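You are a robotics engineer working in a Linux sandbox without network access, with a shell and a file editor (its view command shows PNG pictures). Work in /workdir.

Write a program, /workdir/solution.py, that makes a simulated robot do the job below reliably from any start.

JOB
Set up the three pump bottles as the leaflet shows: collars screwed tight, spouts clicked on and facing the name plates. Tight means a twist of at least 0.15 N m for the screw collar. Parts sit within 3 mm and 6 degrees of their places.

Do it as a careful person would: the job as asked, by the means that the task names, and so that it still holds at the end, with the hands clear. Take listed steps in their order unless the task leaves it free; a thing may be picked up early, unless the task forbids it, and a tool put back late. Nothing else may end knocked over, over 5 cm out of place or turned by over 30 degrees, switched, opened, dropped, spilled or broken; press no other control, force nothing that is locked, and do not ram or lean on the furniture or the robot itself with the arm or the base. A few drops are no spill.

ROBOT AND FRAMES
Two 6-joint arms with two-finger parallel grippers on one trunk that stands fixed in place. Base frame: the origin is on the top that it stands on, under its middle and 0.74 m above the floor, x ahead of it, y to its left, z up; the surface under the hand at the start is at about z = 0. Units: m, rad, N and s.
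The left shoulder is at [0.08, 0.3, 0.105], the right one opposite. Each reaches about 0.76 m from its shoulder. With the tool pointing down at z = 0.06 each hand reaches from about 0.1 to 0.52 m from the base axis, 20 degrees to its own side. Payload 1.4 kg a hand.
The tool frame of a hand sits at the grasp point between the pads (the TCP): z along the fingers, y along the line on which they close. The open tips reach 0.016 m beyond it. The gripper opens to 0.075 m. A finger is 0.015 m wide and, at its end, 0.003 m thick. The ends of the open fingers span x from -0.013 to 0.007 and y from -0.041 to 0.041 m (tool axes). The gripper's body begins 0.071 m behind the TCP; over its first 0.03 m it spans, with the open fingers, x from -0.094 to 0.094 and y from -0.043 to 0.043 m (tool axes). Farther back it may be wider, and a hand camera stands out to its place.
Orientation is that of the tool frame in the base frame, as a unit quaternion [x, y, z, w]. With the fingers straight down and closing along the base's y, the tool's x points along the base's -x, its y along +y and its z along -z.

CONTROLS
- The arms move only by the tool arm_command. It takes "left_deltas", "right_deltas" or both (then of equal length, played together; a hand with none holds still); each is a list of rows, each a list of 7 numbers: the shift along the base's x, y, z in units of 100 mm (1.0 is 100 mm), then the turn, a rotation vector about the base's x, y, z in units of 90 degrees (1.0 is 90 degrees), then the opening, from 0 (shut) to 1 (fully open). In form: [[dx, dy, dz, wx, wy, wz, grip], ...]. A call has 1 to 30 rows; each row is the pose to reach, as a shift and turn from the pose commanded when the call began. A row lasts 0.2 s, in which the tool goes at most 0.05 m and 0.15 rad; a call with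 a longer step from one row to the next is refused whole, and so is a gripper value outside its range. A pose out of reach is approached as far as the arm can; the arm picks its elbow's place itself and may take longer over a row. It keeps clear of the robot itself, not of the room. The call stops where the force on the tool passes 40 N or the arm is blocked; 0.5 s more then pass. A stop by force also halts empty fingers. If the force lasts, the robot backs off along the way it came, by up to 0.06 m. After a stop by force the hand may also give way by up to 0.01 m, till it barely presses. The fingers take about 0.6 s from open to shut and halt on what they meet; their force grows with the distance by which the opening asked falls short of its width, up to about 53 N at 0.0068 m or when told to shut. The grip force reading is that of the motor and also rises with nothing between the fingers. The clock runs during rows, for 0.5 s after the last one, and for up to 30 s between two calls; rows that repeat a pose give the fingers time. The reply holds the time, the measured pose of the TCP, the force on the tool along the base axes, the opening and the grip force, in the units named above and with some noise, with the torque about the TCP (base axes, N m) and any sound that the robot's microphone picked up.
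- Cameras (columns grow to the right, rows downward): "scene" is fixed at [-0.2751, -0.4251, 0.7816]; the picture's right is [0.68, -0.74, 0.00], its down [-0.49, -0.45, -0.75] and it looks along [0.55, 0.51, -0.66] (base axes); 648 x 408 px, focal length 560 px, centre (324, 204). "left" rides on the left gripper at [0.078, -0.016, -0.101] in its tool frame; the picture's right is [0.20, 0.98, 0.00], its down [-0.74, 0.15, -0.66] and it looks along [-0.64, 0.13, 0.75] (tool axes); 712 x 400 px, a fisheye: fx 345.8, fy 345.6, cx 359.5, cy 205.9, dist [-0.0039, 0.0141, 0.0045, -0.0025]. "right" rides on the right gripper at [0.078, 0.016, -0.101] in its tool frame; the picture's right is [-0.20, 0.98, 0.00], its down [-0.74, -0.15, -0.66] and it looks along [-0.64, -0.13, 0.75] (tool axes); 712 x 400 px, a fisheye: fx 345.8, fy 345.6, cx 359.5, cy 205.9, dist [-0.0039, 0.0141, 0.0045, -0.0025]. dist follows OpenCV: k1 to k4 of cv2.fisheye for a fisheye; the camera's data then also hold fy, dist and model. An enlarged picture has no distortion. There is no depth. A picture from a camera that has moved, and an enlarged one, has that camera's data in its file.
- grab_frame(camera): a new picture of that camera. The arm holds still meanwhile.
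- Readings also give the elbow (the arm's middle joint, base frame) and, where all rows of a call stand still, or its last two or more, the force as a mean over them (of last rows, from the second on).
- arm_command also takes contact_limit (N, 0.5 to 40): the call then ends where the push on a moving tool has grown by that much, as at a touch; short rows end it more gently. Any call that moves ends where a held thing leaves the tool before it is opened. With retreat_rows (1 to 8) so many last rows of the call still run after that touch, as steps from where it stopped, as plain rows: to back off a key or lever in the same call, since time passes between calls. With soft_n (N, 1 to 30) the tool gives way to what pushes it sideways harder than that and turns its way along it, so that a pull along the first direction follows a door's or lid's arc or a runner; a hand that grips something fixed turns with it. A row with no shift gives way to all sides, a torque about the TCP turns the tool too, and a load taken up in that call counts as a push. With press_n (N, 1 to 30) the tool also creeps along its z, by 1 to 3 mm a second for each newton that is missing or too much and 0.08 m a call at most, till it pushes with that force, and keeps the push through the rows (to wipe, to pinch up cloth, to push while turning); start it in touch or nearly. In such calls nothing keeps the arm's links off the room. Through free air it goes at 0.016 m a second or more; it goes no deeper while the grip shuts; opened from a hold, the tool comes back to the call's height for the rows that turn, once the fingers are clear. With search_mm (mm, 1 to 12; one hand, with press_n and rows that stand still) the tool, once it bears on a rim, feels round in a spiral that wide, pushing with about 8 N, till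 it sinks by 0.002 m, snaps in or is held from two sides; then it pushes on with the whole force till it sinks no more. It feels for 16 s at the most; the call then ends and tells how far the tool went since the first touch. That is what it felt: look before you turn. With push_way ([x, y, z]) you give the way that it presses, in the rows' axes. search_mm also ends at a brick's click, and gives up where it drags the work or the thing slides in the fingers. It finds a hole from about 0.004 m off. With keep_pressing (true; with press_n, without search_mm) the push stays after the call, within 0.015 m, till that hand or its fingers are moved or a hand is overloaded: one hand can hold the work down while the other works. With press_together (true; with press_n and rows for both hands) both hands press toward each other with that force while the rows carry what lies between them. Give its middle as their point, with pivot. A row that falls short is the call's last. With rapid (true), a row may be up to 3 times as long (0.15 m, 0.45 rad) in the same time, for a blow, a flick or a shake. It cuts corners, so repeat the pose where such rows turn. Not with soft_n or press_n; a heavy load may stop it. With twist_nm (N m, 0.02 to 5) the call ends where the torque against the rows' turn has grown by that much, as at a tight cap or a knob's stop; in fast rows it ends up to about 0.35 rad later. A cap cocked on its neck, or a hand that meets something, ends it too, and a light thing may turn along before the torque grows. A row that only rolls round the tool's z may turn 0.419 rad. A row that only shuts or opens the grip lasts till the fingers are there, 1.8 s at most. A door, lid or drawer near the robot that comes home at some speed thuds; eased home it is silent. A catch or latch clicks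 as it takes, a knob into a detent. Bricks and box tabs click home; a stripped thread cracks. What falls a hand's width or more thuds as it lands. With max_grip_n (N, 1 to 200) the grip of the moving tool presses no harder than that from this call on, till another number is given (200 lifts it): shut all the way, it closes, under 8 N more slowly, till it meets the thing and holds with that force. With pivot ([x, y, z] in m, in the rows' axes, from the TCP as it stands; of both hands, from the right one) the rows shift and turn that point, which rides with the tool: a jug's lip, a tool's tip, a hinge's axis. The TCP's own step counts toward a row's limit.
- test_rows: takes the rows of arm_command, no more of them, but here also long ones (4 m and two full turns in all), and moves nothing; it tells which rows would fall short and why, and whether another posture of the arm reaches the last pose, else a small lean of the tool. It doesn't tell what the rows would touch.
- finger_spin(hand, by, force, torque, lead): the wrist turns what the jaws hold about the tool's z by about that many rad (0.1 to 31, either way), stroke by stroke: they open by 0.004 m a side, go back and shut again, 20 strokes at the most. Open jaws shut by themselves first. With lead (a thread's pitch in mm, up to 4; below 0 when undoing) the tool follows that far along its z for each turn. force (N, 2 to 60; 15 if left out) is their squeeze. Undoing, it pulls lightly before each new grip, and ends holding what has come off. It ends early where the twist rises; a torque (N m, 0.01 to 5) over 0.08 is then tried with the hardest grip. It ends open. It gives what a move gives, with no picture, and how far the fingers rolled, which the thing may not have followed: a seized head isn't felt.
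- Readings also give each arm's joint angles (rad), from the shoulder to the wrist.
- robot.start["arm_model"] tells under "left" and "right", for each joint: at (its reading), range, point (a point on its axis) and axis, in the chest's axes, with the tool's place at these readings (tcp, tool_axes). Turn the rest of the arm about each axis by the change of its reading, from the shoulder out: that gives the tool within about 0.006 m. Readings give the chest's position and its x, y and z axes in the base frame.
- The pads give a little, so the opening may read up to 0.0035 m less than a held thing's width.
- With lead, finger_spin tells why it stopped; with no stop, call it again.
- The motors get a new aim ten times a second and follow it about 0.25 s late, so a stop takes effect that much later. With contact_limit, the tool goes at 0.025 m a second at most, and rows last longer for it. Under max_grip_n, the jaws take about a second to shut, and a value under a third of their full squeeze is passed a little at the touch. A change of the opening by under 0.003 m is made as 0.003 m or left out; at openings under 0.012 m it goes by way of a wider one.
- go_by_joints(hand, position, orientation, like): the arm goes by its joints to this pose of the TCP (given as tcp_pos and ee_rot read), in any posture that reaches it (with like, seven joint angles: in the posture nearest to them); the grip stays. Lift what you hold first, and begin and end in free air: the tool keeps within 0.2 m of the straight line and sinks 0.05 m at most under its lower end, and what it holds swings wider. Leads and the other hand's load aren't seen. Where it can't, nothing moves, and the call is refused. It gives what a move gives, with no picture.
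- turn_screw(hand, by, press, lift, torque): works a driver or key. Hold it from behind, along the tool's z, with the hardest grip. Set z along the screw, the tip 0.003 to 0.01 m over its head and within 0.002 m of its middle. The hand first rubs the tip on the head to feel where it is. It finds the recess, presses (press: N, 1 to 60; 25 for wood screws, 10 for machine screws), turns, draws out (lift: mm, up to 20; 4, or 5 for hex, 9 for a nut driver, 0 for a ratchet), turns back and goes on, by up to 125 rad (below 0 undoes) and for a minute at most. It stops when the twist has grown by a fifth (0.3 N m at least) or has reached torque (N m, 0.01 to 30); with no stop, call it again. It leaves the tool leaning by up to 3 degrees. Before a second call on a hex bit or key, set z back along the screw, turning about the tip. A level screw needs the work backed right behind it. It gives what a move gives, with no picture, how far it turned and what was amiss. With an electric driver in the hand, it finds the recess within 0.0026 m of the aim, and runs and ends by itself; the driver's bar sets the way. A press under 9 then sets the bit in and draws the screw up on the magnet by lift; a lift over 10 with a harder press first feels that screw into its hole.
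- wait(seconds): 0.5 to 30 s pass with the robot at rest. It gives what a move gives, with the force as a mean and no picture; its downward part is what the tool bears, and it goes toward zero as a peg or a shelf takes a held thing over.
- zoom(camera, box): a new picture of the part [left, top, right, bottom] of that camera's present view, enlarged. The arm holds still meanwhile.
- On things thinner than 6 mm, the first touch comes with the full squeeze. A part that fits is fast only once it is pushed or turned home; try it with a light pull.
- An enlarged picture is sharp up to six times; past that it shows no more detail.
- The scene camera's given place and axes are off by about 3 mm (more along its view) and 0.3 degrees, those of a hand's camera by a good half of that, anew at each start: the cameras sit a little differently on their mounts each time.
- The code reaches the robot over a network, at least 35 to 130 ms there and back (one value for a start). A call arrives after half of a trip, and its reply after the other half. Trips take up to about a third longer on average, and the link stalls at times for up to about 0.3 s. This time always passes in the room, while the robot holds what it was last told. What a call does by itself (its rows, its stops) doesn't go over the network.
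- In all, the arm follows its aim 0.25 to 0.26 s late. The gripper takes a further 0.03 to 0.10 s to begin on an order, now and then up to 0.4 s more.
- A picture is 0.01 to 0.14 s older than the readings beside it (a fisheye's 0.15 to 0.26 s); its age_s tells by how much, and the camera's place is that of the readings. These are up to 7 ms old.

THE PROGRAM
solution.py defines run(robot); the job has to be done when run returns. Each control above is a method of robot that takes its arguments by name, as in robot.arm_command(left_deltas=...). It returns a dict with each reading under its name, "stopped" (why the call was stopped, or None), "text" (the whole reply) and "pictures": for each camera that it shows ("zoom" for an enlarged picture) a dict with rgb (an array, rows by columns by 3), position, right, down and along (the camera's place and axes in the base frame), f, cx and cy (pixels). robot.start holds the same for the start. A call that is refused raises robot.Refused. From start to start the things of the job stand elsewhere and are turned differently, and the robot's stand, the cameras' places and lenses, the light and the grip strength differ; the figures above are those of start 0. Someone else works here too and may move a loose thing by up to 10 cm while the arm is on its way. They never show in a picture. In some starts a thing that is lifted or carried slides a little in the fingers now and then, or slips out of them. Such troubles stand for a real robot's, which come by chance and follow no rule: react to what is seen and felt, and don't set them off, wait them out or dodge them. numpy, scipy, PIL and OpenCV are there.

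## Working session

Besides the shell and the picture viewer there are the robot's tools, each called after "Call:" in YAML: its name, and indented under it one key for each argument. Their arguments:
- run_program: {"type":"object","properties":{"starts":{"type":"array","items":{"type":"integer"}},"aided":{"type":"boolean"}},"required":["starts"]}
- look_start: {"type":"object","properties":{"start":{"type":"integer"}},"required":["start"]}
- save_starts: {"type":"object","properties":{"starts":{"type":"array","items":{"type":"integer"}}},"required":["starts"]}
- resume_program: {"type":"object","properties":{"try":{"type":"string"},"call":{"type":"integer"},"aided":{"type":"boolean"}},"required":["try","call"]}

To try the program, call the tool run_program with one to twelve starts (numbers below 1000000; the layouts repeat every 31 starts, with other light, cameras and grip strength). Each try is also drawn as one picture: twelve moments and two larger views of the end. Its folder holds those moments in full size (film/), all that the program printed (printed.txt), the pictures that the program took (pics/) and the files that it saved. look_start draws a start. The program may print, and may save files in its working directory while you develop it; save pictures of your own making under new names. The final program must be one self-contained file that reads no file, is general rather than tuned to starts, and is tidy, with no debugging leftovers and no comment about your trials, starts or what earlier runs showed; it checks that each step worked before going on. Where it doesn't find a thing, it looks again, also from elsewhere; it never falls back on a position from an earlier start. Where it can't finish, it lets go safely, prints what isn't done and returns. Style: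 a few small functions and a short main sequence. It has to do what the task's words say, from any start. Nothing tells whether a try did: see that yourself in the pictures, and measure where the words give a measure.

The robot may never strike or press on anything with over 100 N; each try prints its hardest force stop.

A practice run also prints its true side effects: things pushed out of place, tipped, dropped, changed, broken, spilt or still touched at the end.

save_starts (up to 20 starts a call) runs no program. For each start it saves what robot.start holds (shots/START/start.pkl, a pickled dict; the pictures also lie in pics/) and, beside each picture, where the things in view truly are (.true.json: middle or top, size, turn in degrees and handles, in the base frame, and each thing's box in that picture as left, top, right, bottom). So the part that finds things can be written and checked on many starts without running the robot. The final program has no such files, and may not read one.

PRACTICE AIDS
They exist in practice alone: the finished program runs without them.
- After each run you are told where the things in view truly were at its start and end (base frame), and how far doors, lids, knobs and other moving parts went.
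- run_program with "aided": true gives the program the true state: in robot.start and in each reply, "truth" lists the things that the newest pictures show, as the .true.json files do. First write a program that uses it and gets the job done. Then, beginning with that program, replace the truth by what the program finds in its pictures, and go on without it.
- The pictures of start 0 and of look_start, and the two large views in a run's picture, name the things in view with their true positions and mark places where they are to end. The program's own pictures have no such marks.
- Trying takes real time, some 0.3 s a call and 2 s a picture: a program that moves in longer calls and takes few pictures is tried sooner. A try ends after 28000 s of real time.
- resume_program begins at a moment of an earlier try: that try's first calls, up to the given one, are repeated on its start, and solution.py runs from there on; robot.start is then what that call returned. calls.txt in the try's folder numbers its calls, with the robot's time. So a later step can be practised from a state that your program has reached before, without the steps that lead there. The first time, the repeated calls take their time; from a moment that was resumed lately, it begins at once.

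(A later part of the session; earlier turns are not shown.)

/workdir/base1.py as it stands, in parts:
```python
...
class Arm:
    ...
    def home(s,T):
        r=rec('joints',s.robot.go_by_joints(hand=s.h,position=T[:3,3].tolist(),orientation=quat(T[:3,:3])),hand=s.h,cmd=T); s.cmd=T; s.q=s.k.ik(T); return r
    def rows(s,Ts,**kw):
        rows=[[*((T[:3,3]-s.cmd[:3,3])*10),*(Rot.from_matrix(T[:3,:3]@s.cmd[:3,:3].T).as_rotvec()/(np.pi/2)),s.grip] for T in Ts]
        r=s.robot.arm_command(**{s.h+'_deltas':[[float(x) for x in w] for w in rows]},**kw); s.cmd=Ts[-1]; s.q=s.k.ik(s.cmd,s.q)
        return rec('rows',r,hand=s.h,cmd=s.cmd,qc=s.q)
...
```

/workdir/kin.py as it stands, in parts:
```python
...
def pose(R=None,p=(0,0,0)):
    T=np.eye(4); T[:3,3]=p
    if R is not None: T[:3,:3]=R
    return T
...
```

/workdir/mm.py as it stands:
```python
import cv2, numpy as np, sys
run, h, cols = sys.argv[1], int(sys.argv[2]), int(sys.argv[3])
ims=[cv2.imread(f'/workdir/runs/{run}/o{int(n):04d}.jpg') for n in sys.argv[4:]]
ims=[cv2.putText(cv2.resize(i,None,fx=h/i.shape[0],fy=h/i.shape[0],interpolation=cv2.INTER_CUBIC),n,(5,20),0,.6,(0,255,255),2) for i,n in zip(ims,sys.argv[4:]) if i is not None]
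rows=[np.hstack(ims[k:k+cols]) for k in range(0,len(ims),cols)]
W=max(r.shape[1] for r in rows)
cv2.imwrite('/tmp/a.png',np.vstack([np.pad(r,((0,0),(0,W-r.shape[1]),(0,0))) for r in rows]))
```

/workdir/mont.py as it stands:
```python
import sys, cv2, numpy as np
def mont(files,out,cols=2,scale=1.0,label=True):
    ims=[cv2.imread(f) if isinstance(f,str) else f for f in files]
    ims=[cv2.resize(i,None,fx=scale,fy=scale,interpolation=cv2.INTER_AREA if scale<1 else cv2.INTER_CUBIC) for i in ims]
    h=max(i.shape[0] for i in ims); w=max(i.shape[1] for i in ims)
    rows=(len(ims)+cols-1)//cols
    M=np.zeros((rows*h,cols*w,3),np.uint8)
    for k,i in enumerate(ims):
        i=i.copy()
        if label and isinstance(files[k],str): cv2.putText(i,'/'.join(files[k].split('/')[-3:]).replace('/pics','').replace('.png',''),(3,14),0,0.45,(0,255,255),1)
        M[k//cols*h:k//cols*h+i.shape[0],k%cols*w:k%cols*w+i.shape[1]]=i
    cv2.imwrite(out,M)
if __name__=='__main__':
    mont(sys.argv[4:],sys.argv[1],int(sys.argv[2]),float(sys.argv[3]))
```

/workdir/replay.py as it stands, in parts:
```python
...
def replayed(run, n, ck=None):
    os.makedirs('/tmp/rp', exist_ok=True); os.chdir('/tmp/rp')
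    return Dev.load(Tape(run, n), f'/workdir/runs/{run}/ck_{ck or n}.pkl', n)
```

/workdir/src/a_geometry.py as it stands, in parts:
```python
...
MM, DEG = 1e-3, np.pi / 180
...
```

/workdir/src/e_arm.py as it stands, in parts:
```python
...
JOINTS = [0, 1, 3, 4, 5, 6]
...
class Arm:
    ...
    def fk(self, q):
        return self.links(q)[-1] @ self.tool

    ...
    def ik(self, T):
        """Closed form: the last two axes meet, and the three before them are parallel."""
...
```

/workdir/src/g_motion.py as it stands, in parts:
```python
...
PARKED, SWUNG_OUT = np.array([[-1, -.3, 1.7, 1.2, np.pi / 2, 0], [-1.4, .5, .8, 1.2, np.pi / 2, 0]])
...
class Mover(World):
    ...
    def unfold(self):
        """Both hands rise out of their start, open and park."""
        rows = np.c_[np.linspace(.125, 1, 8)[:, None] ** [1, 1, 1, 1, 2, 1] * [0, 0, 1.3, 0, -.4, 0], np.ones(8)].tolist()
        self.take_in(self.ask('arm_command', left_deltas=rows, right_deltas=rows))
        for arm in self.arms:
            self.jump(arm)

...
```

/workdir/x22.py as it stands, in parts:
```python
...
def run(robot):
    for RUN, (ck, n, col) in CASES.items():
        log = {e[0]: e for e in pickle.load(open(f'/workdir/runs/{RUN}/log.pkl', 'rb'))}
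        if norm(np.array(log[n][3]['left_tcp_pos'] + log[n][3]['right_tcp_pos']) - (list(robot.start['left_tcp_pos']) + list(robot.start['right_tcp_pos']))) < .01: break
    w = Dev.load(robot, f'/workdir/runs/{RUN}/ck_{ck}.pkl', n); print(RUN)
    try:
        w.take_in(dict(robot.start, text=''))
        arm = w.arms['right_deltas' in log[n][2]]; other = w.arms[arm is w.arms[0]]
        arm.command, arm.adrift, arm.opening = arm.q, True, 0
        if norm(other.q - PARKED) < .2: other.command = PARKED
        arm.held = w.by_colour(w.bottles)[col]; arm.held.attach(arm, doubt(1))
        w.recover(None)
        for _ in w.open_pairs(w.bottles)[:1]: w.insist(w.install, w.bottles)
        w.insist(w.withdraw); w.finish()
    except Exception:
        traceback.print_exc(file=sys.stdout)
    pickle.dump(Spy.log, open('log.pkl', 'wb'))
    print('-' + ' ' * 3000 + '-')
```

```bash
cd /workdir && cat src/e_arm.py
```

```text
# ---------------------------------------------------------------- an arm

JOINTS = [0, 1, 3, 4, 5, 6]
FRICTION, SCATTER = np.array([.36, .75, .85, .75, .63, .6]) * DEG, .16 * DEG
STIFFNESS = np.array([80, 80, 80, 10, 10, 10])
# Spread of the joints' offsets, sag and play, of the arm's foot and of the tool's mount.
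ARM_ERRORS = np.r_[np.array([1, 1, 1, 4, 1.5, 1.5]) * DEG, np.array([0, .3, .3, .8, 1.2, .5]),
                   np.array([.25, .1, .08, .08, .15, .15]) * DEG, doubt(6, 6, .9, 1.5), doubt(1.5, 1.5, .3, .5)]
OPEN, LEAST_BEND = .075, 29 * DEG
WOBBLE = doubt(.5, .5, .12, .12)


def finger_balls():
    table, balls = np.array(FINGER), []
    for z in 13, 8, 2, -5, -13, -23, -35, -48, -62:
        back, outer, inner = (np.interp(z, table[:, 0], table[:, k]) for k in (1, 2, 3))
        r = max(2.5, (outer - inner) / 2)
        balls += [(x, (outer + inner) / 2, z, r) for x in np.linspace(6.5 - r, back + r, int((6.5 - back) / (r + 2)) + 1)]
    return np.array(balls + [(-80, 14, -72, 16)]) * MM


def hand_balls(side):
    body = [(x, y, -92, 20) for x in (-76, -46, -16) for y in (-26, 0, 26)] + [(-44, 0, z, 35) for z in (-120, -150)]
    body += [(x, 0, -76, 14) for x in (-76, -58, -40)]
    stalk = [(x, -side * (x + 20) * .16, -126, 13) for x in (0, 20, 40, 60)]
    return np.array(body + stalk + [(82, -16 * side, -112, 21)]) * MM


class Arm:
    """Kinematics with the estimated errors.  q are joint readings; each method takes stacks, too."""

    def __init__(self, belief, start, name):
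        self.belief, self.name, self.side = belief, name, 1 if name == 'left' else -1
        model, chest = start['arm_model'][name], np.array(start['chest position'])
        self.zero, self.range, axes, points = (np.array(model[k])[JOINTS] for k in ('at', 'range', 'axis', 'point'))
        self.axes, self.points, self.range[2, 0] = unit(axes), points + chest, LEAST_BEND
        self.screws = np.zeros((6, 4, 4))
        self.screws[:, :3, :3] = np.cross(np.eye(3), self.axes[:, None])
        self.screws[:, :3, 3] = -np.cross(self.axes, self.points)
        self.tool = pose(model['tcp'] + chest, Rotation.from_matrix(np.transpose(model['tool_axes'])).as_rotvec())
        self.straight = np.r_[0, self.zero[1:3], np.pi - self.zero[1:3].sum(), np.pi / 2, 0]
        self.shifts = self.jacobian(self.zero).T * [1, 1, 1, 0, 0, 0]
        self.errors, self.wobble = belief.add(ARM_ERRORS), belief.add(WOBBLE)
        self.q = self.command = self.zero
        self.held, self.opening, self.adrift, self.refused = None, OPEN, True, np.zeros((0, 6))
        self.fingers = [Thing(belief, 'finger', Shape([finger_edges(s)], []), self) for s in (1, -1)]
        self.read(start)
        self.camera = Frame(belief, self, inv(self.read_pose) @ camera_pose(start['pictures'][name]), doubt(1.5, 1.5, .2, .2))
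        foot, shoulder, elbow, wrist, motor, _ = self.points
        bend = elbow + [.06, 0, .06]
        self.limbs = [np.vstack([np.c_[np.linspace(a, b, n), np.full(n, r)] for a, b, n, r in limb]) for limb in (
            [(foot * [1, 1, .5], shoulder, 2, .05)], [(shoulder, elbow, 7, .042)],
            [(elbow, bend, 2, .06), (bend, wrist, 6, .042)], [(wrist, motor, 3, .04)])]
        self.hand, self.finger = hand_balls(self.side), finger_balls()

    def links(self, q):
        angle = (q - self.zero)[..., None, None]
        turns = np.eye(4) + np.sin(angle) * self.screws + (1 - np.cos(angle)) * (self.screws @ self.screws)
        return list(itertools.accumulate(np.moveaxis(turns, -3, 0), np.matmul))

    def fk(self, q):
        return self.links(q)[-1] @ self.tool

    def jacobian(self, q):
        """Rows: the tool's shift and turn in the base frame.  Columns: joints."""
        links = np.stack(self.links(q), -3)
        axes = (links[..., :3, :3] @ self.axes[..., None])[..., 0]
        lever = (links[..., 5:, :, :] @ self.tool)[..., :3, 3] - apply(links, self.points[:, None])[..., 0, :]
        return np.concatenate([np.cross(axes, lever), axes], -1).swapaxes(-1, -2)

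    def ik(self, T):
        """Closed form: the last two axes meet, and the three before them are parallel."""
        links = self.links(self.straight)
        home, sign = links[-1] @ self.tool, np.sign(self.axes[[0, 4, 5], [2, 0, 2]])
        _, shoulder, elbow, wrist, motor, _ = [apply(link, p[None])[0] - self.points[0] for link, p in zip(links, self.points)]
        centre = np.r_[wrist[:2], motor[2]] + self.points[0]
        target = apply(T @ inv(home), centre[None])[..., 0, :] - self.points[0]
        swing = np.arctan2(target[..., 1], target[..., 0])
        R = (at(yaw=-swing) @ T @ inv(home))[..., :3, :3]
        pitch, roll = np.arctan2(R[..., 0, 2], R[..., 2, 2]), np.arctan2(R[..., 1, 0], R[..., 1, 1])
        shoulder, upper, fore = (v[0] + 1j * v[2] for v in (shoulder, elbow - shoulder, wrist - elbow))
        span = norm(target[..., :2], axis=-1) + 1j * (target[..., 2] + (wrist[2] - motor[2]) * np.exp(-1j * pitch)) - shoulder
        cos = (abs(span) ** 2 + abs(upper) ** 2 - abs(fore) ** 2) / (2 * abs(span) * abs(upper))
        reached = abs(upper) * span / abs(span) * np.exp(1j * np.arccos(cos.clip(-1, 1)))
        first, second = np.angle(upper / reached), np.angle(fore / (span - reached))
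        q = np.stack([sign[0] * swing, first, second - first, pitch - second,
                      -sign[1] * np.arcsin(R[..., 1, 2].clip(-1, 1)), sign[2] * roll], -1)
        return self.straight + q

    def levers(self, q):
        """The lever of the hand's weight about each joint."""
        J, T = self.jacobian(q), self.fk(q)
        return J[..., 2, :] + (J[..., 3:, :] * np.cross(T[..., :3, :3] @ [-.04, 0, -.12], [0, 0, 1])[..., None]).sum(-2)

    def friction(self, q):
        """The lag at which each joint breaks free, which grows with its load."""
        loaded = [0, 0, 0, .55, .63, 0] + [0, 3.2, 0, 6, 12, 0] * abs(self.levers(q))
        return (loaded * DEG).clip(FRICTION, [1.5, 2.2, 1, 1.2, 1.5, 1] * FRICTION)

    def true_links(self, q, lag, X=None):
        X = self.belief.x if X is None else X
        offset, sag, play, base, tool = np.split(X[..., self.errors], 5, -1)
        base = base - offset @ self.shifts
        error = offset + .1 * sag * self.levers(q) + play * np.tanh(lag / FRICTION)
        links = [moved(base) @ link for link in self.links(q + error)]
        return links[:4] + [links[5] @ self.tool @ moved(tool + X[..., self.wobble])]

    def pose(self, X=None):
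        return self.true_links(self.q, self.command - self.q, X)[-1]

    def joints_for(self, T, lag=0):
        """The readings at which the tool truly is at T."""
        aim = T
        for _ in range(3):
            q = self.ik(aim).clip(*self.range.T)
            aim = T @ inv(self.true_links(q, lag)[-1]) @ self.fk(q)
        return self.ik(aim)

    def give(self, q, push=0):
        """How far the soft joints give way under their load, and when the tool pushes down that hard."""
        weight = 2 if self.held and self.held.shape is BOTTLE else .4
        return (weight - push) * self.jacobian(q)[..., 2, :] / STIFFNESS

    def lags(self, path):
        """How far the command must run ahead of each posture on the path, against the joints' friction."""
        frictions = self.friction(path)
        anchor, ways = path[0], [((self.command - self.q - self.give(self.q)) / frictions[0]).clip(-1, 1)]
        for q in path[1:]:
            turning = abs(q - anchor) > .12 * DEG
            ways.append(np.where(turning, np.sign(q - anchor), ways[-1]))
            anchor = np.where(turning, q, anchor)
        return ways * frictions

    def strides(self, path):
        """The length of each piece of the path, as a share of the most that one row may do."""
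        T = self.fk(path)
        steps = twist(inv(T[:-1]) @ T[1:])
        return np.maximum(norm(steps[:, :3], axis=1) / .05, norm(steps[:, 3:], axis=1) / .15)

    def margin(self, q):
        return np.minimum(q - self.range[:, 0], self.range[:, 1] - q).min(-1)

    def balls(self, q, width, extra=()):
        """The arm as spheres [x, y, z, radius]."""
        fingers = [(self.finger + [0, width / 2, 0, 0]) * [1, side, 1, 1] for side in (1, -1)]
        groups = zip(self.true_links(q, 0), self.limbs + [np.vstack([self.hand, *fingers, *extra])])
        return np.concatenate([placed(link, balls) for link, balls in groups], -2)

    def read(self, reply):
        self.read_pose = pose(reply[self.name + '_tcp_pos'], Rotation.from_quat(reply[self.name + '_ee_rot']).as_rotvec())
        q = self.ik(self.read_pose)
        keep = np.exp(-norm(q - self.q) / .6)
        self.belief.fade(self.wobble, keep, WOBBLE * np.sqrt(1 - keep ** 2))
        self.q, self.width = q, reply[self.name + '_grip_width']
        for finger, side in zip(self.fingers, (1, -1)):
            finger.put(self, at(y=side * self.width / 2), [.1 * MM, .6 * MM, .1 * MM, 0, 0, 0])
```

```bash
cd /workdir && cat lib.py | head -20; python3 - <<'E'
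from replay import *
w = replayed('045_start65', 569)
L = w.robot.r.L
arm = w.arms[1]
for n in range(582, 589):
    _, name, k, r = L[n]
    if name != 'arm_command': print(n, name); continue
    rows = np.array(k['right_deltas'])
    print(n, len(rows), {a:b for a,b in k.items() if 'deltas' not in a}, 'tcp', np.round(r['right_tcp_pos'],3), 'q', (np.array(r['right_joint angles'])[JOINTS]/DEG).round(), 'F', r['right_ft_force'], 'w', r['right_grip_width'], 't', r['time'])
    if n in (585,586):
        p0 = np.array(L[n-1 if n==586 else 583][3]['right_tcp_pos'])
        print(np.c_[(p0+rows[:,:3]/10)*1e3, rows[:,3:6]*90].round())
E
```

```text
import pickle,sys,time,json,glob,os
from mont import mont
PARTS=os.environ.get('PARTS','a_geometry b_shapes c_belief d_vision e_arm f_world g_motion h_task i_job').split()
for n in PARTS: exec(compile(open(f'/workdir/src/{n}.py').read(),f'/workdir/src/{n}.py','exec'))
np.set_printoptions(precision=2,suppress=True,linewidth=170)
def start(s): return pickle.load(open(f'/workdir/shots/{s}/start.pkl','rb'))
def truth(s):
    th={}
    for f in sorted(glob.glob(f'/workdir/shots/{s}/pics/*.true.json')):
        for t in json.load(open(f))['things']: th[(t['name'],tuple(t['centre']))]=t
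    return list(th.values())
def dots(I,uv,col=(0,255,0),scale=1):
    for u in (uv+.5)*scale-.5: cv2.circle(I,tuple(int(x) for x in (u*8).round().clip(-1e5,1e5)),7,col,-1,cv2.LINE_AA,3)Traceback (most recent call last):
  File "<stdin>", line 2, in <module>
  File "/workdir/replay.py", line 25, in replayed
    return Dev.load(Tape(run, n), f'/workdir/runs/{run}/ck_{ck or n}.pkl', n)
           ~~~~~~~~^^^^^^^^^^^^^^^^^^^^^^^^^^^^^^^^^^^^^^^^^^^^^^^^^^^^^^^^^^
  File "/workdir/dev.py", line 111, in load
    st = pickle.load(open(path, 'rb')); spy = Spy(robot); spy.start = st['start']; spy.n = n; s = cls(spy); frames = [None] + s.things + s.arms
                     ~~~~^^^^^^^^^^^^
FileNotFoundError: [Errno 2] No such file or directory: '/workdir/runs/045_start65/ck_569.pkl'
```

```bash
cd /workdir && ls runs/045_start65 | grep -v '^o0' | tr '\n' ' '; ls runs/045_start65 | grep -c '^o0'; ls runs/045_start65 | grep '^o0' | tail -3; du -sh runs; df -h . | tail -1; for r in runs/045*; do echo $r $(ls $r/pics 2>/dev/null | wc -l) $(ls $r | grep -c ck_) $(ls $r | grep -c log.pkl); done
```

```text
calls.txt ck_124.pkl ck_153.pkl ck_177.pkl ck_213.pkl ck_22.pkl ck_258.pkl ck_285.pkl ck_333.pkl ck_363.pkl ck_423.pkl ck_469.pkl ck_49.pkl ck_495.pkl ck_73.pkl ck_94.pkl film.png log.pkl printed.txt solution.py 257
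o0660.jpg
o0663.jpg
o0665.jpg
4.4G	runs
/dev/vda        252G  6.1G   76G   8% /
runs/045_start37 0 10 1
runs/045_start38 0 14 1
runs/045_start43 0 14 1
runs/045_start44 0 11 1
runs/045_start46 0 11 1
runs/045_start47 0 3 1
runs/045_start48 0 15 1
runs/045_start50 0 12 1
runs/045_start62 0 12 1
runs/045_start65 0 15 1
runs/045_start66 0 12 1
runs/045_start72 0 14 1
```

```bash
cd /workdir && python3 - <<'E'
from replay import *
w = replayed('045_start65', 495)
L = w.robot.r.L
arm = w.arms[1]
for n in range(582, 589):
    _, name, k, r = L[n]
    if name != 'arm_command': print(n, name); continue
    rows = np.array(k['right_deltas'])
    print(n, len(rows), {a:b for a,b in k.items() if 'deltas' not in a}, 'tcp', np.round(r['right_tcp_pos'],3)*1e3, 'q', (np.array(r['right_joint angles'])[JOINTS]/DEG).round(), 'F', r['right_ft_force'], 'w', r['right_grip_width'], 't', r['time'])
    if n in (585,586):
        p0 = np.array(L[n-1 if n==586 else 583][3]['right_tcp_pos'])
        print(np.c_[(p0+rows[:,:3]/10)*1e3, rows[:,3:6]*90].round()[::2])
print(arm.range/DEG)
E
```

```text
582 1 {'max_grip_n': 30} tcp [441.  42.  55.] q [ 45.  27.  95.  17. 107.  37.] F [-2.8, -2.8, 1.6] w 0.0434 t 1111.4
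583 9 {} tcp [439.  43. 100.] q [ 45.  25.  88.  26. 107.  37.] F [-0.5, -0.9, -4.7] w 0.0437 t 1113.8
584 zoom
585 16 {} tcp [ 276. -215.  200.] q [ 28. -71. 152.  20. 105.  22.] F [-2.4, -0.4, 3.3] w 0.0437 t 1118.5
[[ 438.   42.  108.    1.   -1.   -0.]
 [ 434.   26.  149.    3.   -4.   -0.]
 [ 417.  -19.  195.    7.  -10.   -1.]
 [ 381.  -83.  229.    9.  -16.   -3.]
 [ 334. -149.  240.   10.  -23.   -4.]
 [ 293. -198.  225.   11.  -31.   -6.]
 [ 276. -219.  207.   12.  -35.   -8.]
 [ 277. -224.  184.   10.  -34.   -8.]]
586 16 {} tcp [ 337. -200.  192.] q [ 27. -48. 149.   5. 108.  21.] F [-12.4, -6.6, 14.6] w 0.0437 t 1122.3
[[ 279. -214.  192.   -1.    2.    0.]
 [ 284. -211.  175.   -3.    6.    0.]
 [ 288. -209.  158.   -5.   10.    0.]
 [ 290. -208.  141.   -7.   14.    0.]
 [ 292. -207.  124.   -9.   17.    0.]
 [ 292. -207.  104.  -11.   22.    0.]
 [ 292. -207.   94.  -12.   24.    0.]
 [ 292. -207.   94.  -12.   24.    0.]]
587 4 {} tcp [ 339. -202.  201.] q [ 27. -49. 148.   4. 108.  20.] F [-3.0, -1.0, 6.5] w 0.0437 t 1123.6
588 9 {} tcp [ 342. -206.  244.] q [ 26. -46. 138.  12. 109.  20.] F [-1.9, -0.9, -6.0] w 0.0437 t 1126.0
[[-148.  173.]
 [ -88.  118.]
 [  29.  175.]
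 [ -88.   88.]
 [   2.  178.]
 [-118.  118.]]
```

```bash
cd /workdir && sed -n '583,590p' runs/045_start65/calls.txt | cut -c1-250; python3 - <<'E'
from replay import *
w = replayed('045_start65', 495)
L = w.robot.r.L
arm = w.arms[1]
# rebuild commanded pose by integrating rows from the last go_by_joints
def commands(L, arm, upto):
    T=None; out={}
    for n in sorted(L):
        _, name, k, r = L[n]
        if n>upto: break
        if name=='go_by_joints' and k['hand']==arm.name: T=arm.fk(PARKED)
        elif name=='arm_command' and arm.name+'_deltas' in k and T is not None:
            rows=np.array(k[arm.name+'_deltas']); Ts=[]
            for row in rows:
                U=T.copy(); U[:3,3]+=row[:3]/10; U[:3,:3]=Rotation.from_rotvec(row[3:6]*90*DEG).as_matrix()@T[:3,:3]; Ts.append(U)
            out[n]=np.array(Ts); T=Ts[-1]
            if r['stopped']: T=pose(r[arm.name+'_tcp_pos'], Rotation.from_quat(r[arm.name+'_ee_rot']).as_rotvec())
    return out
C=commands(L,arm,590)
for n in 585,586:
    print(n); print(np.c_[C[n][:,:3,3]*1e3, arm.ik(C[n])/DEG].round())
E
```

```text
583 1113.8 s arm_command
584 1113.9 s zoom
585 1118.5 s arm_command
586 1122.3 s arm_command
587 1123.6 s arm_command
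588 1126.0 s arm_command
589 1126.1 s zoom
590 1131.9 s arm_command
585
[[ 437.   48.  129.   45.   22.   87.   27.  107.   37.]
 [ 436.   47.  150.   45.   19.   87.   27.  107.   37.]
 [ 432.   32.  169.   44.   15.   90.   27.  107.   36.]
 [ 428.   13.  194.   43.    9.   94.   24.  106.   35.]
 [ 416.  -14.  215.   42.    1.   99.   24.  106.   34.]
 [ 399.  -45.  235.   40.   -7.  105.   23.  106.   32.]
 [ 379.  -78.  249.   38.  -17.  112.   23.  105.   31.]
 [ 357. -111.  258.   36.  -27.  119.   22.  105.   29.]
 [ 332. -144.  260.   34.  -38.  127.   21.  105.   27.]
 [ 308. -173.  255.   32.  -50.  135.   21.  104.   26.]
 [ 292. -193.  245.   30.  -59.  141.   20.  104.   24.]
 [ 280. -206.  235.   29.  -66.  146.   20.  104.   23.]
 [ 274. -214.  227.   28.  -71.  149.   19.  104.   22.]
 [ 269. -221.  218.   27.  -76.  153.   19.  104.   21.]
 [ 275. -218.  204.   27.  -73.  153.   19.  104.   21.]
 [ 278. -217.  196.   27.  -71.  153.   19.  104.   21.]]
586
[[ 281. -215.  188.   27.  -68.  153.   19.  104.   21.]
 [ 284. -214.  180.   27.  -66.  153.   19.  104.   21.]
 [ 286. -213.  171.   27.  -64.  153.   19.  104.   21.]
 [ 288. -211.  163.   27.  -62.  153.   19.  104.   21.]
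 [ 290. -211.  154.   27.  -60.  153.   19.  104.   21.]
 [ 292. -210.  146.   27.  -58.  153.   19.  104.   21.]
 [ 293. -209.  137.   27.  -55.  153.   19.  104.   21.]
 [ 294. -209.  128.   27.  -53.  153.   19.  104.   21.]
 [ 294. -208.  120.   27.  -51.  153.   19.  104.   21.]
 [ 295. -208.  111.   27.  -49.  153.   19.  104.   21.]
 [ 294. -208.  100.   27.  -46.  153.   19.  104.   21.]
 [ 294. -208.   93.   27.  -45.  153.   19.  104.   21.]
 [ 294. -208.   90.   27.  -44.  153.   19.  104.   21.]
 [ 294. -208.   90.   27.  -44.  153.   19.  104.   21.]
 [ 294. -208.   90.   27.  -44.  153.   19.  104.   21.]
 [ 294. -208.   90.   27.  -44.  153.   19.  104.   21.]]
```

```bash
cd /workdir && grep -B4 -A4 "ARRIVED OFF" runs/045_start50/printed.txt runs/045_start43/printed.txt runs/045_start38/printed.txt -h | cut -c1-330
```

```text
 559   look r w [-1.6 -2.8 -1.5 -0.1  0.7 -0.5] tr68? fi97 fi83 tr46? ~tr47? tr46? bo100 sp92
 559 1071.8   SITS spout [-0.   0.1 -0.3  0.2  0.2 -0.1] | TRUE [ 211. -217.   11.] foot 0 yaw -152 tilt 0 est [ 220. -226.]
 559 1071.8 PICK spout [ 220. -226.   -0.] right tilt 30 cpu 240
   [560 arm_command] right hand out of reach, approached as far as the arm can: row 21 (row 21: the arm would meet the robot's body; short by 0.001 m and 0.07 rad)
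 561 1078.2   ARRIVED OFF 26 right
Trouble: arm_command was refused: row 1 steps farther than a row can; nothing moved
 561 1078.2   RECOVER ['pick:1319', 'travel:1104', 'pass_to:1109', 'send:988']
 563 1081.6 PICK spout [ 220. -226.   -0.] right tilt 30 cpu 241
 567   look r w [ 0.1  0.4  0.2 -0.1  0.1 -0.1] tr69 fi97 fi89 tr99 bo84 pu88 co84 sp28 ~sp75 sp75 sp57
--
 465  933.7   SITS spout [-1.6  0.4 -0.2  0.  -0.6 -0.8] | TRUE [290. -65. 149.] foot 138 yaw -92 tilt 0 est [305. -68.]
 465  933.7 CHECKPOINT 465
 465  933.7 STEP install
 465  933.7 PICK spout [ 261. -305.    0.] right tilt 15 cpu 197
 466  940.9   ARRIVED OFF 20 right
 469   look r w [ 0.2  0.6  1.   0.1  0.1 -0.1] tr83 fi98 fi90 tr96 sp72 ~sp70 sp72
 470   look r z [-0.1 -0.   0.1 -0.   0.  -0. ] fi100 fi100 sp80
 472   look r w [-0.2  0.1  0.4  0.   0.  -0. ] tr83 fi96 fi90 tr100 sp79 ~sp81 sp79
 473  950.8   clasp [ 1.3 -0.9  1.   0.   0.3 -0. ] w 24.6
--
 595 1142.7   SITS spout [-0.3 -0.  -0.  -0.  -0.5  0.1] | TRUE [340. -40. 149.] foot 138 yaw -90 tilt 0 est [358. -40.]
 595 1142.7 CHECKPOINT 595
 595 1142.7 STEP install
 595 1142.7 PICK name plate [303. 136.   8.] right tilt 47 cpu 273
 596 1150.1   ARRIVED OFF 17 right
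 599   look r w [ 0.2 -0.3 -0.2 -0.1 -0.2 -0. ] tr78 fi98 fi88 tr97 ra78 ~ra82 ra78 bo77 bo88 bo78 pu75 pu78 co62 co42? co87 sp67 sp79 na65 ~na76 na65 na96 na100
 600   look r z [ 0.2 -0.  -0.  -0.   0.  -0. ] fi99 fi100 tr90 ra69 bo72 co47? na91 na100 na98
 602   look r w [-1.3 -0.  -0.  -0.2 -0.1  0.1] tr82 fi97 fi88 tr90 ra68 ~ra70 ra68 bo91 bo89 bo94 pu77 pu60 co53 co88 na78 ~na87 na78 na83 na100
 604   look r w [ 0.2 -0.3  0.4  0.  -0.  -0. ] tr83 fi98 fi89 tr85 ~tr83 tr85 ra68 ~ra73 ra68 bo85 bo92 bo94 pu73 pu59 co66 co91 na72 ~na96 na96 na100 na97
```

```bash
cd /workdir && sed -n '/^  49/,$p' runs/045_start47/printed.txt | grep -v FINAL | cut -c1-220 | head -70
```

```text
  49   look r w [ 0.  -0.  -0.1  0.1 -0.  -0. ] tr80 fi96 fi88 tr95 ra96 bo83 bo81 ~bo81 bo81 pu82 pu78 pu68 co85 co94 co64 sp70 sp76 na91 na91 na70
  49   89.8   SITS bottle [ 1.2  1.7  0.1 -0.2  0.  -0.1] | TRUE [353.  59.  60.] foot 8 yaw 0 tilt 0 est [354.  56.]
  49   89.8 CHECKPOINT 49
  49   89.8 STEP install
  49   89.8 PICK bottle [465. -20.  -0.] right tilt 30 cpu 32
  51   look r w [-0.4 -0.1 -0.5  0.1 -0.1 -0. ] tr82? fi96 fi84 ra97 bo90 sp67 na100
  52   look r z [-0.  -0.   0.1 -0.   0.1  0. ] fi100 fi100 bo87
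  54   look r w [ 0.4 -0.1  0.  -0.1  0.1  0.1] tr81? fi95 fi84 bo89 co85 sp70
  56   look r w [-0.2  0.1  0.1  0.   0.   0. ] tr81? fi95 fi86 bo83 ~bo85 bo83 co85 sp72
  57  103.9   clasp [-0.9 -0.3 -0.8 -0.2 -0.1 -0.5] w 49.7
  59   look r z [ 0.   0.1 -0.   0.   0.   0. ] fi92 fi86 bo84 ~bo83 bo84
   [60 arm_command] stopped in row 6 (right hand): the held thing left the tool; the commanded pose is now the measured one
  60  109.9   ARRIVED OFF 85 right
Trouble: stopped in row 6 (right hand): the held thing left the tool; the commanded pose is now the measured one
  60  109.9   RECOVER ['install:1522', 'carry:1343', '_pass:1781', 'drive:1010']
       ODD red square bottle [463. -18.  95.] foot 42 yaw 98 tilt 0 off 33
  66   look r z [-0.3  0.3 -0.4 -0.  -0.1 -0. ] fi100 fi100 tr100 bo19! sp3!
  68   look r z [ 0.1 -0.1 -1.2  0.1 -0.   0. ] tr86 ra100 bo20! bo86 sp5! na100
  68  126.9 EXAMINE bottle [431. -20.  20.]
  70   look r w [ 0.5  0.5  0.2  0.  -0.3  0.1] tr67 fi100 fi88 tr97 ra75 ~ra76 ra75 bo90 pu34! co43? co83 co88 sp0! sp77 sp79 na98 na0?
  74   look l w [-0.6  1.8  1.5  0.2  0.2 -0.3] tr70 fi88 fi96 tr93 ra83 ~ra83 ra83 bo81 pu81 pu78 pu79 co22! sp36! na94 na83 na74
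  78   look r w [ 0.5  0.   0.3 -0.1 -0.1 -0.1] tr80 fi100 fi84 tr94 ra81 ~ra81 ra81 bo100 pu30? pu55 co90 sp50 sp100 sp86 na92
      merit 0.47 centre [453.  84.  33.] tilt 108 heading -81
      merit 0.45 centre [460.  84.  27.] tilt 98 heading -93
      merit 0.42 centre [450.  75.  43.] tilt 110 heading 46
      merit 0.42 centre [443.  74.  56.] tilt 128 heading -29
  79  158.9   RETRACED bottle False
       ODD red square bottle [463.  95.  25.] foot 0 yaw -112 tilt 90 off 115
       ODD screw collar [407. 131.   8.] foot 0 yaw -122 tilt 0 off 32
  80   look s w  tr95 ra86 ~ra88 ra86 bo99 pu81 pu79 pu76 co32! co92 co100 sp34! sp92 na77 na94 na94
  81  158.9 identify [356. 215.  60.] []
  82  158.9 identify [149. 101.  60.] []
  82  158.9 EXAMINE bottle [469. 103.  21.]
  85   look l w [ 0.5  1.4  0.2 -0.1  0.6 -0.1] tr67 fi88 fi94 tr96 bo57 bo88 co12! co85 sp54 sp76
  89   look r w [-0.1  0.2  0.5  0.  -0.   0. ] tr71 fi100 fi88 tr95 ra94 bo94 pu84 pu78 pu67 co11! co97 sp4! na94 na89 na68
  93   look l w [-0.4 -0.2  0.1 -0.2  0.2  0. ] tr67 fi88 fi97 tr99 ra84 ~ra84 ra84 bo83 pu80 pu77 co18! sp24! na89 na74 na68
      merit 0.83 centre [464.  92.  26.] tilt 90 heading 77
      merit 0.82 centre [464.  93.  25.] tilt 89 heading 77
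      merit 0.78 centre [466.  91.  24.] tilt 91 heading 76
      merit 0.76 centre [466.  91.  24.] tilt 91 heading 76
  94  226.9   FOUND | TRUE [463.  95.  25.] foot 0 yaw -112 tilt 90 est [466. 100.]
  94  226.9 STOPOVER [ 301.5 -130.5    0.    -0.    -0.  -106.6] cost inf 2.0 cpu 9
Trouble: the bottle is out of reach
  94  226.9   RECOVER ['run:1796', 'run:1634', 'insist:1724', 'install:1521']
       ODD red square bottle [463.  95.  25.] foot 0 yaw -112 tilt 90 off 6
       ODD screw collar [407. 131.   8.] foot 0 yaw -122 tilt 0 off 32
  96  252.2 STOPOVER [ 441.5 -110.5    0.    -0.    -0.  -154. ] cost inf 2.4 cpu 9
Trouble: the bottle is out of reach
  96  252.2   RECOVER ['run:1796', 'run:1634', 'insist:1724', 'install:1521']
       ODD red square bottle [463.  95.  25.] foot 0 yaw -112 tilt 90 off 6
       ODD screw collar [407. 131.   8.] foot 0 yaw -122 tilt 0 off 32
  97  262.1 STOPOVER [ 201.5  289.5    0.    -0.    -0.  -118. ] cost inf 1.8 cpu 9
Trouble: the bottle is out of reach
  97  262.1   RECOVER ['run:1796', 'run:1634', 'insist:1724', 'install:1521']
       ODD red square bottle [463.  95.  25.] foot 0 yaw -112 tilt 90 off 6
       ODD screw collar [407. 131.   8.] foot 0 yaw -122 tilt 0 off 32
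  98  272.7 STOPOVER [ 361.5 -150.5    0.     0.     0.    38.5] cost inf 2.1 cpu 9
Trouble: the bottle is out of reach
  98  272.7   RECOVER ['run:1796', 'run:1634', 'insist:1724', 'install:1521']
       ODD red square bottle [463.  95.  25.] foot 0 yaw -112 tilt 90 off 6
       ODD screw collar [407. 131.   8.] foot 0 yaw -122 tilt 0 off 32
  99  282.8 STOPOVER [ 421.5 -150.5    0.    -0.    -0.  -171.9] cost inf 2.3 cpu 10
Trouble: the bottle is out of reach
  99  282.8   RECOVER ['run:1796', 'run:1634', 'insist:1724', 'install:1521']
       ODD red square bottle [463.  95.  25.] foot 0 yaw -112 tilt 90 off 6
       ODD screw collar [407. 131.   8.] foot 0 yaw -122 tilt 0 off 32
 100  293.5 STOPOVER [ 441.5 -150.5    0.    -0.    -0.  -117.7] cost inf 2.3 cpu 10
Trouble: the bottle is out of reach
 100  293.5   RECOVER ['run:1796', 'run:1634', 'insist:1724', 'install:1521']
       ODD red square bottle [463.  95.  25.] foot 0 yaw -112 tilt 90 off 6
```

```bash
cd /workdir && python3 mm.py 045_start47 400 2 59 80 89 93 && cat src/b_shapes.py
```

```text
# ---------------------------------------------------------------- shapes (sizes in mm)

def ring(a, b, r, z, steps):
    """Outline of an a x b rectangle with corner radius r."""
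    corners = np.repeat([[1, 1], [-1, 1], [-1, -1], [1, -1]], steps + 1, 0) * [a / 2 - r, b / 2 - r]
    angle = (np.arange(4)[:, None] + np.linspace(0, 1, steps + 1)).ravel() * np.pi / 2
    return np.c_[corners + r * np.c_[np.cos(angle), np.sin(angle)], np.full(len(angle), z)]


def loft(rings, kinds, place=np.eye(4), step=3):
    """Edge points of the surface through the rings: position, direction, both face normals, sharpness.

    An inner ring is of kind s (sharp), o (seen only as an outline) or - (never seen)."""
    V = apply(place, np.array(rings, float) * MM)
    W = np.roll(V, -1, 1)
    N = unit(np.cross(W[1:] - V[:-1], V[1:] - W[:-1]))
    lines = [(V[i + 1, j], W[i + 1, j], N[i, j], N[i + 1, j], kind == 's')
             for i, kind in enumerate(kinds) if kind != '-' for j in range(V.shape[1])]
    lines += [(V[i, j], V[i + 1, j], N[i, j - 1], N[i, j], N[i, j - 1] @ N[i, j] < .5)
              for i, j in np.ndindex(N.shape[:2]) if abs(N[i, j - 1] @ N[i, j]) < .99999]
    return np.array([[*(a + (b - a) * (k + .5) / n), *unit(b - a), *n1, *n2, sharp]
                     for a, b, n1, n2, sharp in lines
                     for n in [max(1, round(norm(b - a) / MM / step))] for k in range(n)])


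def lathe(profile, kinds, place=np.eye(4), step=3):
    angle = np.arange(40) * np.pi / 20
    return loft([np.c_[np.cos(angle), np.sin(angle), np.ones(40)] * [max(r, .01), max(r, .01), z]
                 for r, z in profile], kinds, place, step)


def block(a, b, height, place=np.eye(4), step=3):
    sizes = (.01, .01, 0), (a, b, 0), (a, b, height), (.01, .01, height)
    return loft([ring(a, b, 0, z, 0) for a, b, z in sizes], 'ss', place, step)


def rim(a, b, r, place):
    edges = loft([ring(a + 2, b + 2, r + 1, 0, 2), ring(a, b, r, 0, 2), ring(a, b, r, -1, 2)], 's', place, 4)
    return edges[edges[:, 12] > 0]


def prism(a, b, r, bottom, top, x=0, y=0):
    """A solid with rounded upright edges: its centre's pose and [half sizes, radius]."""
    return at(x * MM, y * MM, (bottom + top) / 2 * MM), np.array([a / 2, b / 2, (top - bottom) / 2, r]) * MM


def drum(r, bottom, top):
    return prism(2 * r, 2 * r, r, bottom, top)


def finger_edges(side):
    rings = [[[6.5, y, z], [x, inner + (y - inner) * taper, z], [x, inner, z], [6.5, inner, z]]
             for z, x, y, inner, taper in FINGER]
    edges = loft(rings + [np.mean(rings[-1], 0) + np.array(rings[-1]) * [.01, .01, 0]], '--o', step=1.5)
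    return edges[edges[:, 2] > -.05] * [1, side, 1, 1, side, 1, 1, side, 1, 1, side, 1, 0]


def turned(T, edges):
    """The edges in the frame in which their own has the pose T."""
    vectors = edges[:, 3:12].reshape(-1, 3) @ T[:3, :3].T
    return np.c_[apply(T, edges[:, :3]), vectors.reshape(-1, 9), edges[:, 12]]


def hidden(eye, points, solids, grow):
    """Which points lie in or behind one of the solids."""
    covered = np.zeros(len(points), bool)
    for place, size in solids:
        near, far = apply(inv(place), eye[None])[0], apply(inv(place), points)
        reach = np.abs(FACES) @ (size[:3] - [size[3], size[3], 0]) + size[3] * (FACES[:, 2] == 0) + grow
        slope = (far - near) @ FACES.T + 1e-12
        cut = (reach - FACES @ near) / slope
        covered |= np.where(slope < 0, cut, 0).max(1) < np.where(slope > 0, cut, 1).min(1)
    return covered


def gaps(balls, solids):
    """How far each sphere [x, y, z, radius] is from the nearest solid."""
    gap, centres = np.ones(balls.shape[:-1]), balls[..., :3].reshape(-1, 3)
    low, high = centres.min(0), centres.max(0)
    for place, (a, b, c, r) in solids:
        if norm(place[:3, 3] - place[:3, 3].clip(low, high)) > norm([a, b, c]) + .07:
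            continue
        x, y, z = abs(place[:3, :3].T @ (centres - place[:3, 3]).T) - np.c_[[a - r, b - r, c]]
        flat = np.hypot(np.maximum(x, 0), np.maximum(y, 0)) + np.minimum(np.maximum(x, y), 0) - r
        distance = np.hypot(np.maximum(flat, 0), np.maximum(z, 0)) + np.minimum(np.maximum(flat, z), 0)
        gap = np.minimum(gap, distance.reshape(gap.shape) - balls[..., 3])
    return gap


LOOSE, FALLEN = doubt(3, 1, .3, 4), doubt(7, 7, 7, 10)


class Shape:
    """Edges for the cameras, solids for the planner, and the yaws (degrees) to try when searching."""
    seen, step, loose, upright, fallen = 1, 3 * MM, np.diag(LOOSE ** 2), True, None

    def __init__(self, edges, solids, middle=(0, 0, 0), yaws=(0,)):
        self.edges, self.solids, self.middle = np.vstack(edges), solids, np.array(middle) * MM
        self.radius = norm(self.edges[:, :3] - self.middle, axis=1).max()
        self.rests, self.centre, self.outlines = at(yaw=np.array(yaws) * DEG), np.eye(4), {}
        self.balls = np.vstack([self.filled(*solid) for solid in solids] + [np.zeros((0, 4))])

    @staticmethod
    def filled(place, size):
        r = max(size[:3].min(), size[:3].max() / 6)
        spans = [np.linspace(r - half, half - r, int(half / r + .7)) if half > 1.3 * r else [0] for half in size[:3]]
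        centres = apply(place, np.array(list(itertools.product(*spans))))
        return np.c_[centres, np.full(len(centres), r)]

    def facing(self, eye):
        """The edges that show from there: sharp ones and outlines."""
        view = eye - self.edges[:, :3]
        first, second = (view * self.edges[:, 6:9]).sum(1) > 0, (view * self.edges[:, 9:12]).sum(1) > 0
        edges = self.edges[np.where(self.edges[:, 12] > 0, first | second, first ^ second)]
        return edges[~hidden(eye, edges[:, :3], self.solids, -.6 * MM)]

    def outline(self, eye):
        """Ninety of the edges that show from about there."""
        side = tuple((8 * unit(eye - self.middle)).round())
        if side not in self.outlines:
            edges = self.facing(eye)
            self.outlines[side] = edges[np.linspace(0, len(edges) - 1, 90).astype(int)]
        return self.outlines[side]

    def tipped(self, yaw, tilt, roll=0):
        """The shape's pose when it is turned so and touches the table, with its middle over the origin."""
        T = at(yaw=yaw) @ pose(turn=np.asarray(tilt)[..., None] * [0, 1, 0]) @ at(yaw=roll) @ pose(-self.middle)
        return raised(T, -apply(T, self.edges[:, :3])[..., 2].min(-1))

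    def tumbled(self, tilts, rolls):
        """A copy that is sought at these tilts and rolls (degrees), on the table and on the tray."""
        shape = copy.copy(self)
        yaw, tilt, roll = np.array(list(itertools.product(range(0, 360, 15), tilts, rolls))).T
        rests, pivot = self.tipped(yaw * DEG, tilt * DEG, roll * DEG), pose(self.middle)
        shape.rests = np.vstack([rests, raised(rests[(roll == 0) & (tilt < 100)], .03)])
        spread = twist(pivot @ moved(1e-3 * np.diag(FALLEN)) @ inv(pivot)) / 1e-3
        shape.step, shape.loose, shape.upright = 5 * MM, spread.T @ spread, False
        return shape


class Part(Shape):
    """A shape that is handled: the grip is at a height over its foot, that deep beyond the TCP.

    The hand aims as if the part stood with the lean, and lifts it by the rise.  What its camera can't tell
    of the held part's pose is not seen, and taken to stay as it was gripped."""

    def __init__(self, *shape, height, depth, width, force, sides, symmetric, slack=18, rise=45,
                 lean=(0, 0, 0), seen=1):
        super().__init__(*shape)
        self.width, self.gape, self.rise = width * MM, (width + slack) * MM, rise * MM
        self.centre, self.force, self.symmetric, self.seen = at(z=height * MM), force, symmetric, np.array(seen)
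        self.round = symmetric and len(sides) > 4
        self.turns = at(yaw=np.array(sides if symmetric else [0]) * DEG)
        self.lean = self.centre @ pose(turn=np.array(lean) * DEG) @ inv(self.centre)
        self.grasps = self.centre @ pointing(np.array(sides) * DEG, np.r_[TILTS, STEEP][:, None]) @ at(z=-depth * MM)


TILTS = np.array([-45, -30, -15, 0, 10, 20, 30, 36, 42, 47, 52, 60, 75]) * DEG
STEEP = np.array([-135, -120, -105, -90, -75, -60, -52, 90, 105, 120, 135]) * DEG
SIDES = np.arange(16) * np.pi / 8
FACES = np.vstack([np.c_[np.cos(SIDES), np.sin(SIDES), np.zeros(16)], [[0, 0, 1], [0, 0, -1]]])
FINGER = (-58, -69, 26.6, 3.5, .6), (-35, -49, 17, 2.4, .6), (-12, -30, 7.6, 1.3, .6), (14.6, -5.4, 2.8, 0, 1)
TRAY_TOP = 33.7
POCKETS = {'blue': 75, 'cream': 0, 'red': -75}
TRAY = Shape([block(100, 230, TRAY_TOP, step=4)]
             + [rim(a, b, r, at(x * MM, y * MM, TRAY_TOP * MM)) for y in POCKETS.values()
                for a, b, r, x in ((52.2, 52.2, 4, 14), (5.4, 45.6, 1.5, -37))],
             [prism(100, 230, 0, 0, TRAY_TOP)], (0, 0, 30), range(-9, 10, 3))
RACK = Shape([block(180, 88, 18, at(y=-.0185), 6), block(180, 40, 98, at(y=.0425), 6)],
             [prism(180, 85, 0, 0, 18, y=-20), prism(180, 36, 0, 0, 98, y=44.5)], (0, 0, 18), range(-30, 31, 3))
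RACK_HOLES, RACK_SLOTS = at([-.062, 0, .062], .0424, .01), at([-.062, 0, .062], -.0297, .008)
BOTTLE = Part([loft([ring(49 - 2 * d, 49 - 2 * d, 5.6 - d, z, 4) for d, z in
                     ((3, 0), (1, 0), (0, 1.5), (0, 86.5), (1, 88), (3, 88))], 'oooo', step=4),
               lathe([(11.4, 91), (11.4, 103), (10.4, 104), (8, 104), (8, 103.5)], 'oos')],
              [prism(49, 49, 5.6, 0, 88), drum(11.4, 88, 104)], (0, 0, 60), range(0, 90, 10),
              height=72, depth=0, width=49, force=40, sides=range(0, 360, 90), symmetric=True)
PUMP = Part([lathe([(0, 0), (2.4, 0), (2.4, 52), (7, 62), (7, 88), (11.2, 88), (11.2, 90), (6.9, 90), (6.9, 104),
                    (4, 104), (4, 123.2), (3.2, 124), (0, 124)], 'o-o-os-s-oo')],
            [drum(2.4, 0, 62), drum(6.9, 62, 104), drum(11.2, 88, 90), drum(4, 104, 124)], (0, 0, 95),
            height=100.5, depth=10, width=13.8, force=40, sides=range(0, 360, 15), symmetric=True, rise=100)
COLLAR = Part([lathe([(0, 0), (15.7, 0), (15.7, 15.9), (14.9, 16.7), (7.3, 16.7), (7.3, 16.2)], 'ooss')],
              [drum(15.7, 0, 16.7)], (0, 0, 10),
              height=11, depth=10, width=31.4, force=25, sides=range(0, 360, 15), symmetric=True)
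NOZZLE = pose((0, 0, .0171), (0, 90 * DEG, 0))
SPOUT = Part([lathe([(0, 0), (9, 0), (9, 11.8), (12.5, 11.8), (12.5, 21.5), (11.6, 22.4), (0, 22.4)], 'o-oos'),
              lathe([(3.1, 13.5), (3.1, 33)], '', NOZZLE, 1),
              lathe([(3, 1), (2.9, 8), (0, 8)], 'o', pose((.034, 0, .0171), (0, 125 * DEG, 0)), 1)],
             [drum(9, 0, 11.8), drum(12.5, 11.8, 22.4), (NOZZLE @ at(z=.025), np.array([3.1, 3.1, 13, 3.1]) * MM)],
             (0, 0, 16), range(0, 360, 10), height=16, depth=10, width=25, force=40,
             sides=(-30, -15, 0, 15, 30, 150, 165, 180, 195, 210), symmetric=False)
PLATE = Part([block(4, 43.8, 31.8)], [prism(4, 43.8, 0, 0, 31.8)], (0, 0, 20),
             height=27, depth=10, width=43.8, force=30, sides=(0,), symmetric=False, slack=10,
             lean=(6, 0, 3), seen=(1, 1, 1, 1, 0, 1))
BOTTLE.fallen = BOTTLE.tumbled((0, 20, 45, 70, 90, 110, 128, 150, 180), (0, 30, 60))
PUMP.fallen = PUMP.tumbled((68, 84, 100), [0])
LEAN = pose((0, 0, .006), (0, 30 * DEG, 0))
LEAFLET = Shape([block(.1, w, h, LEAN @ at(0, y * MM, z * MM), 12) for w, h, y, z in
                 ((420, 297, 0, 0), (200, 257, 100, 8), (200, 257, 0, 8), (400, 129, 0, 8), (90, 40, -150, 42))],
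                [(LEAN @ at(.021, 0, .145), np.array([.02, .21, .152, 0]))], (60, 0, 100), np.arange(-6, 7, 1.5))
POLE = [drum(51, 0, 40), drum(36, 40, 95), (pose((-.078, 0, .31), (0, -18 * DEG, 0)), np.array([.02, .02, .26, .02]))]
FOOT = [prism(72, 220, 0, 0, 40)]
# Left of the tray stand the things and the leaflet of another job.
NEIGHBOURS = [prism(340, 800, 0, 0, 70, 30, 733), (at(.2, .68) @ LEAFLET.solids[0][0], LEAFLET.solids[0][1])]
TABLE = np.array([[-.37, -.41], [.27, .45]])
```

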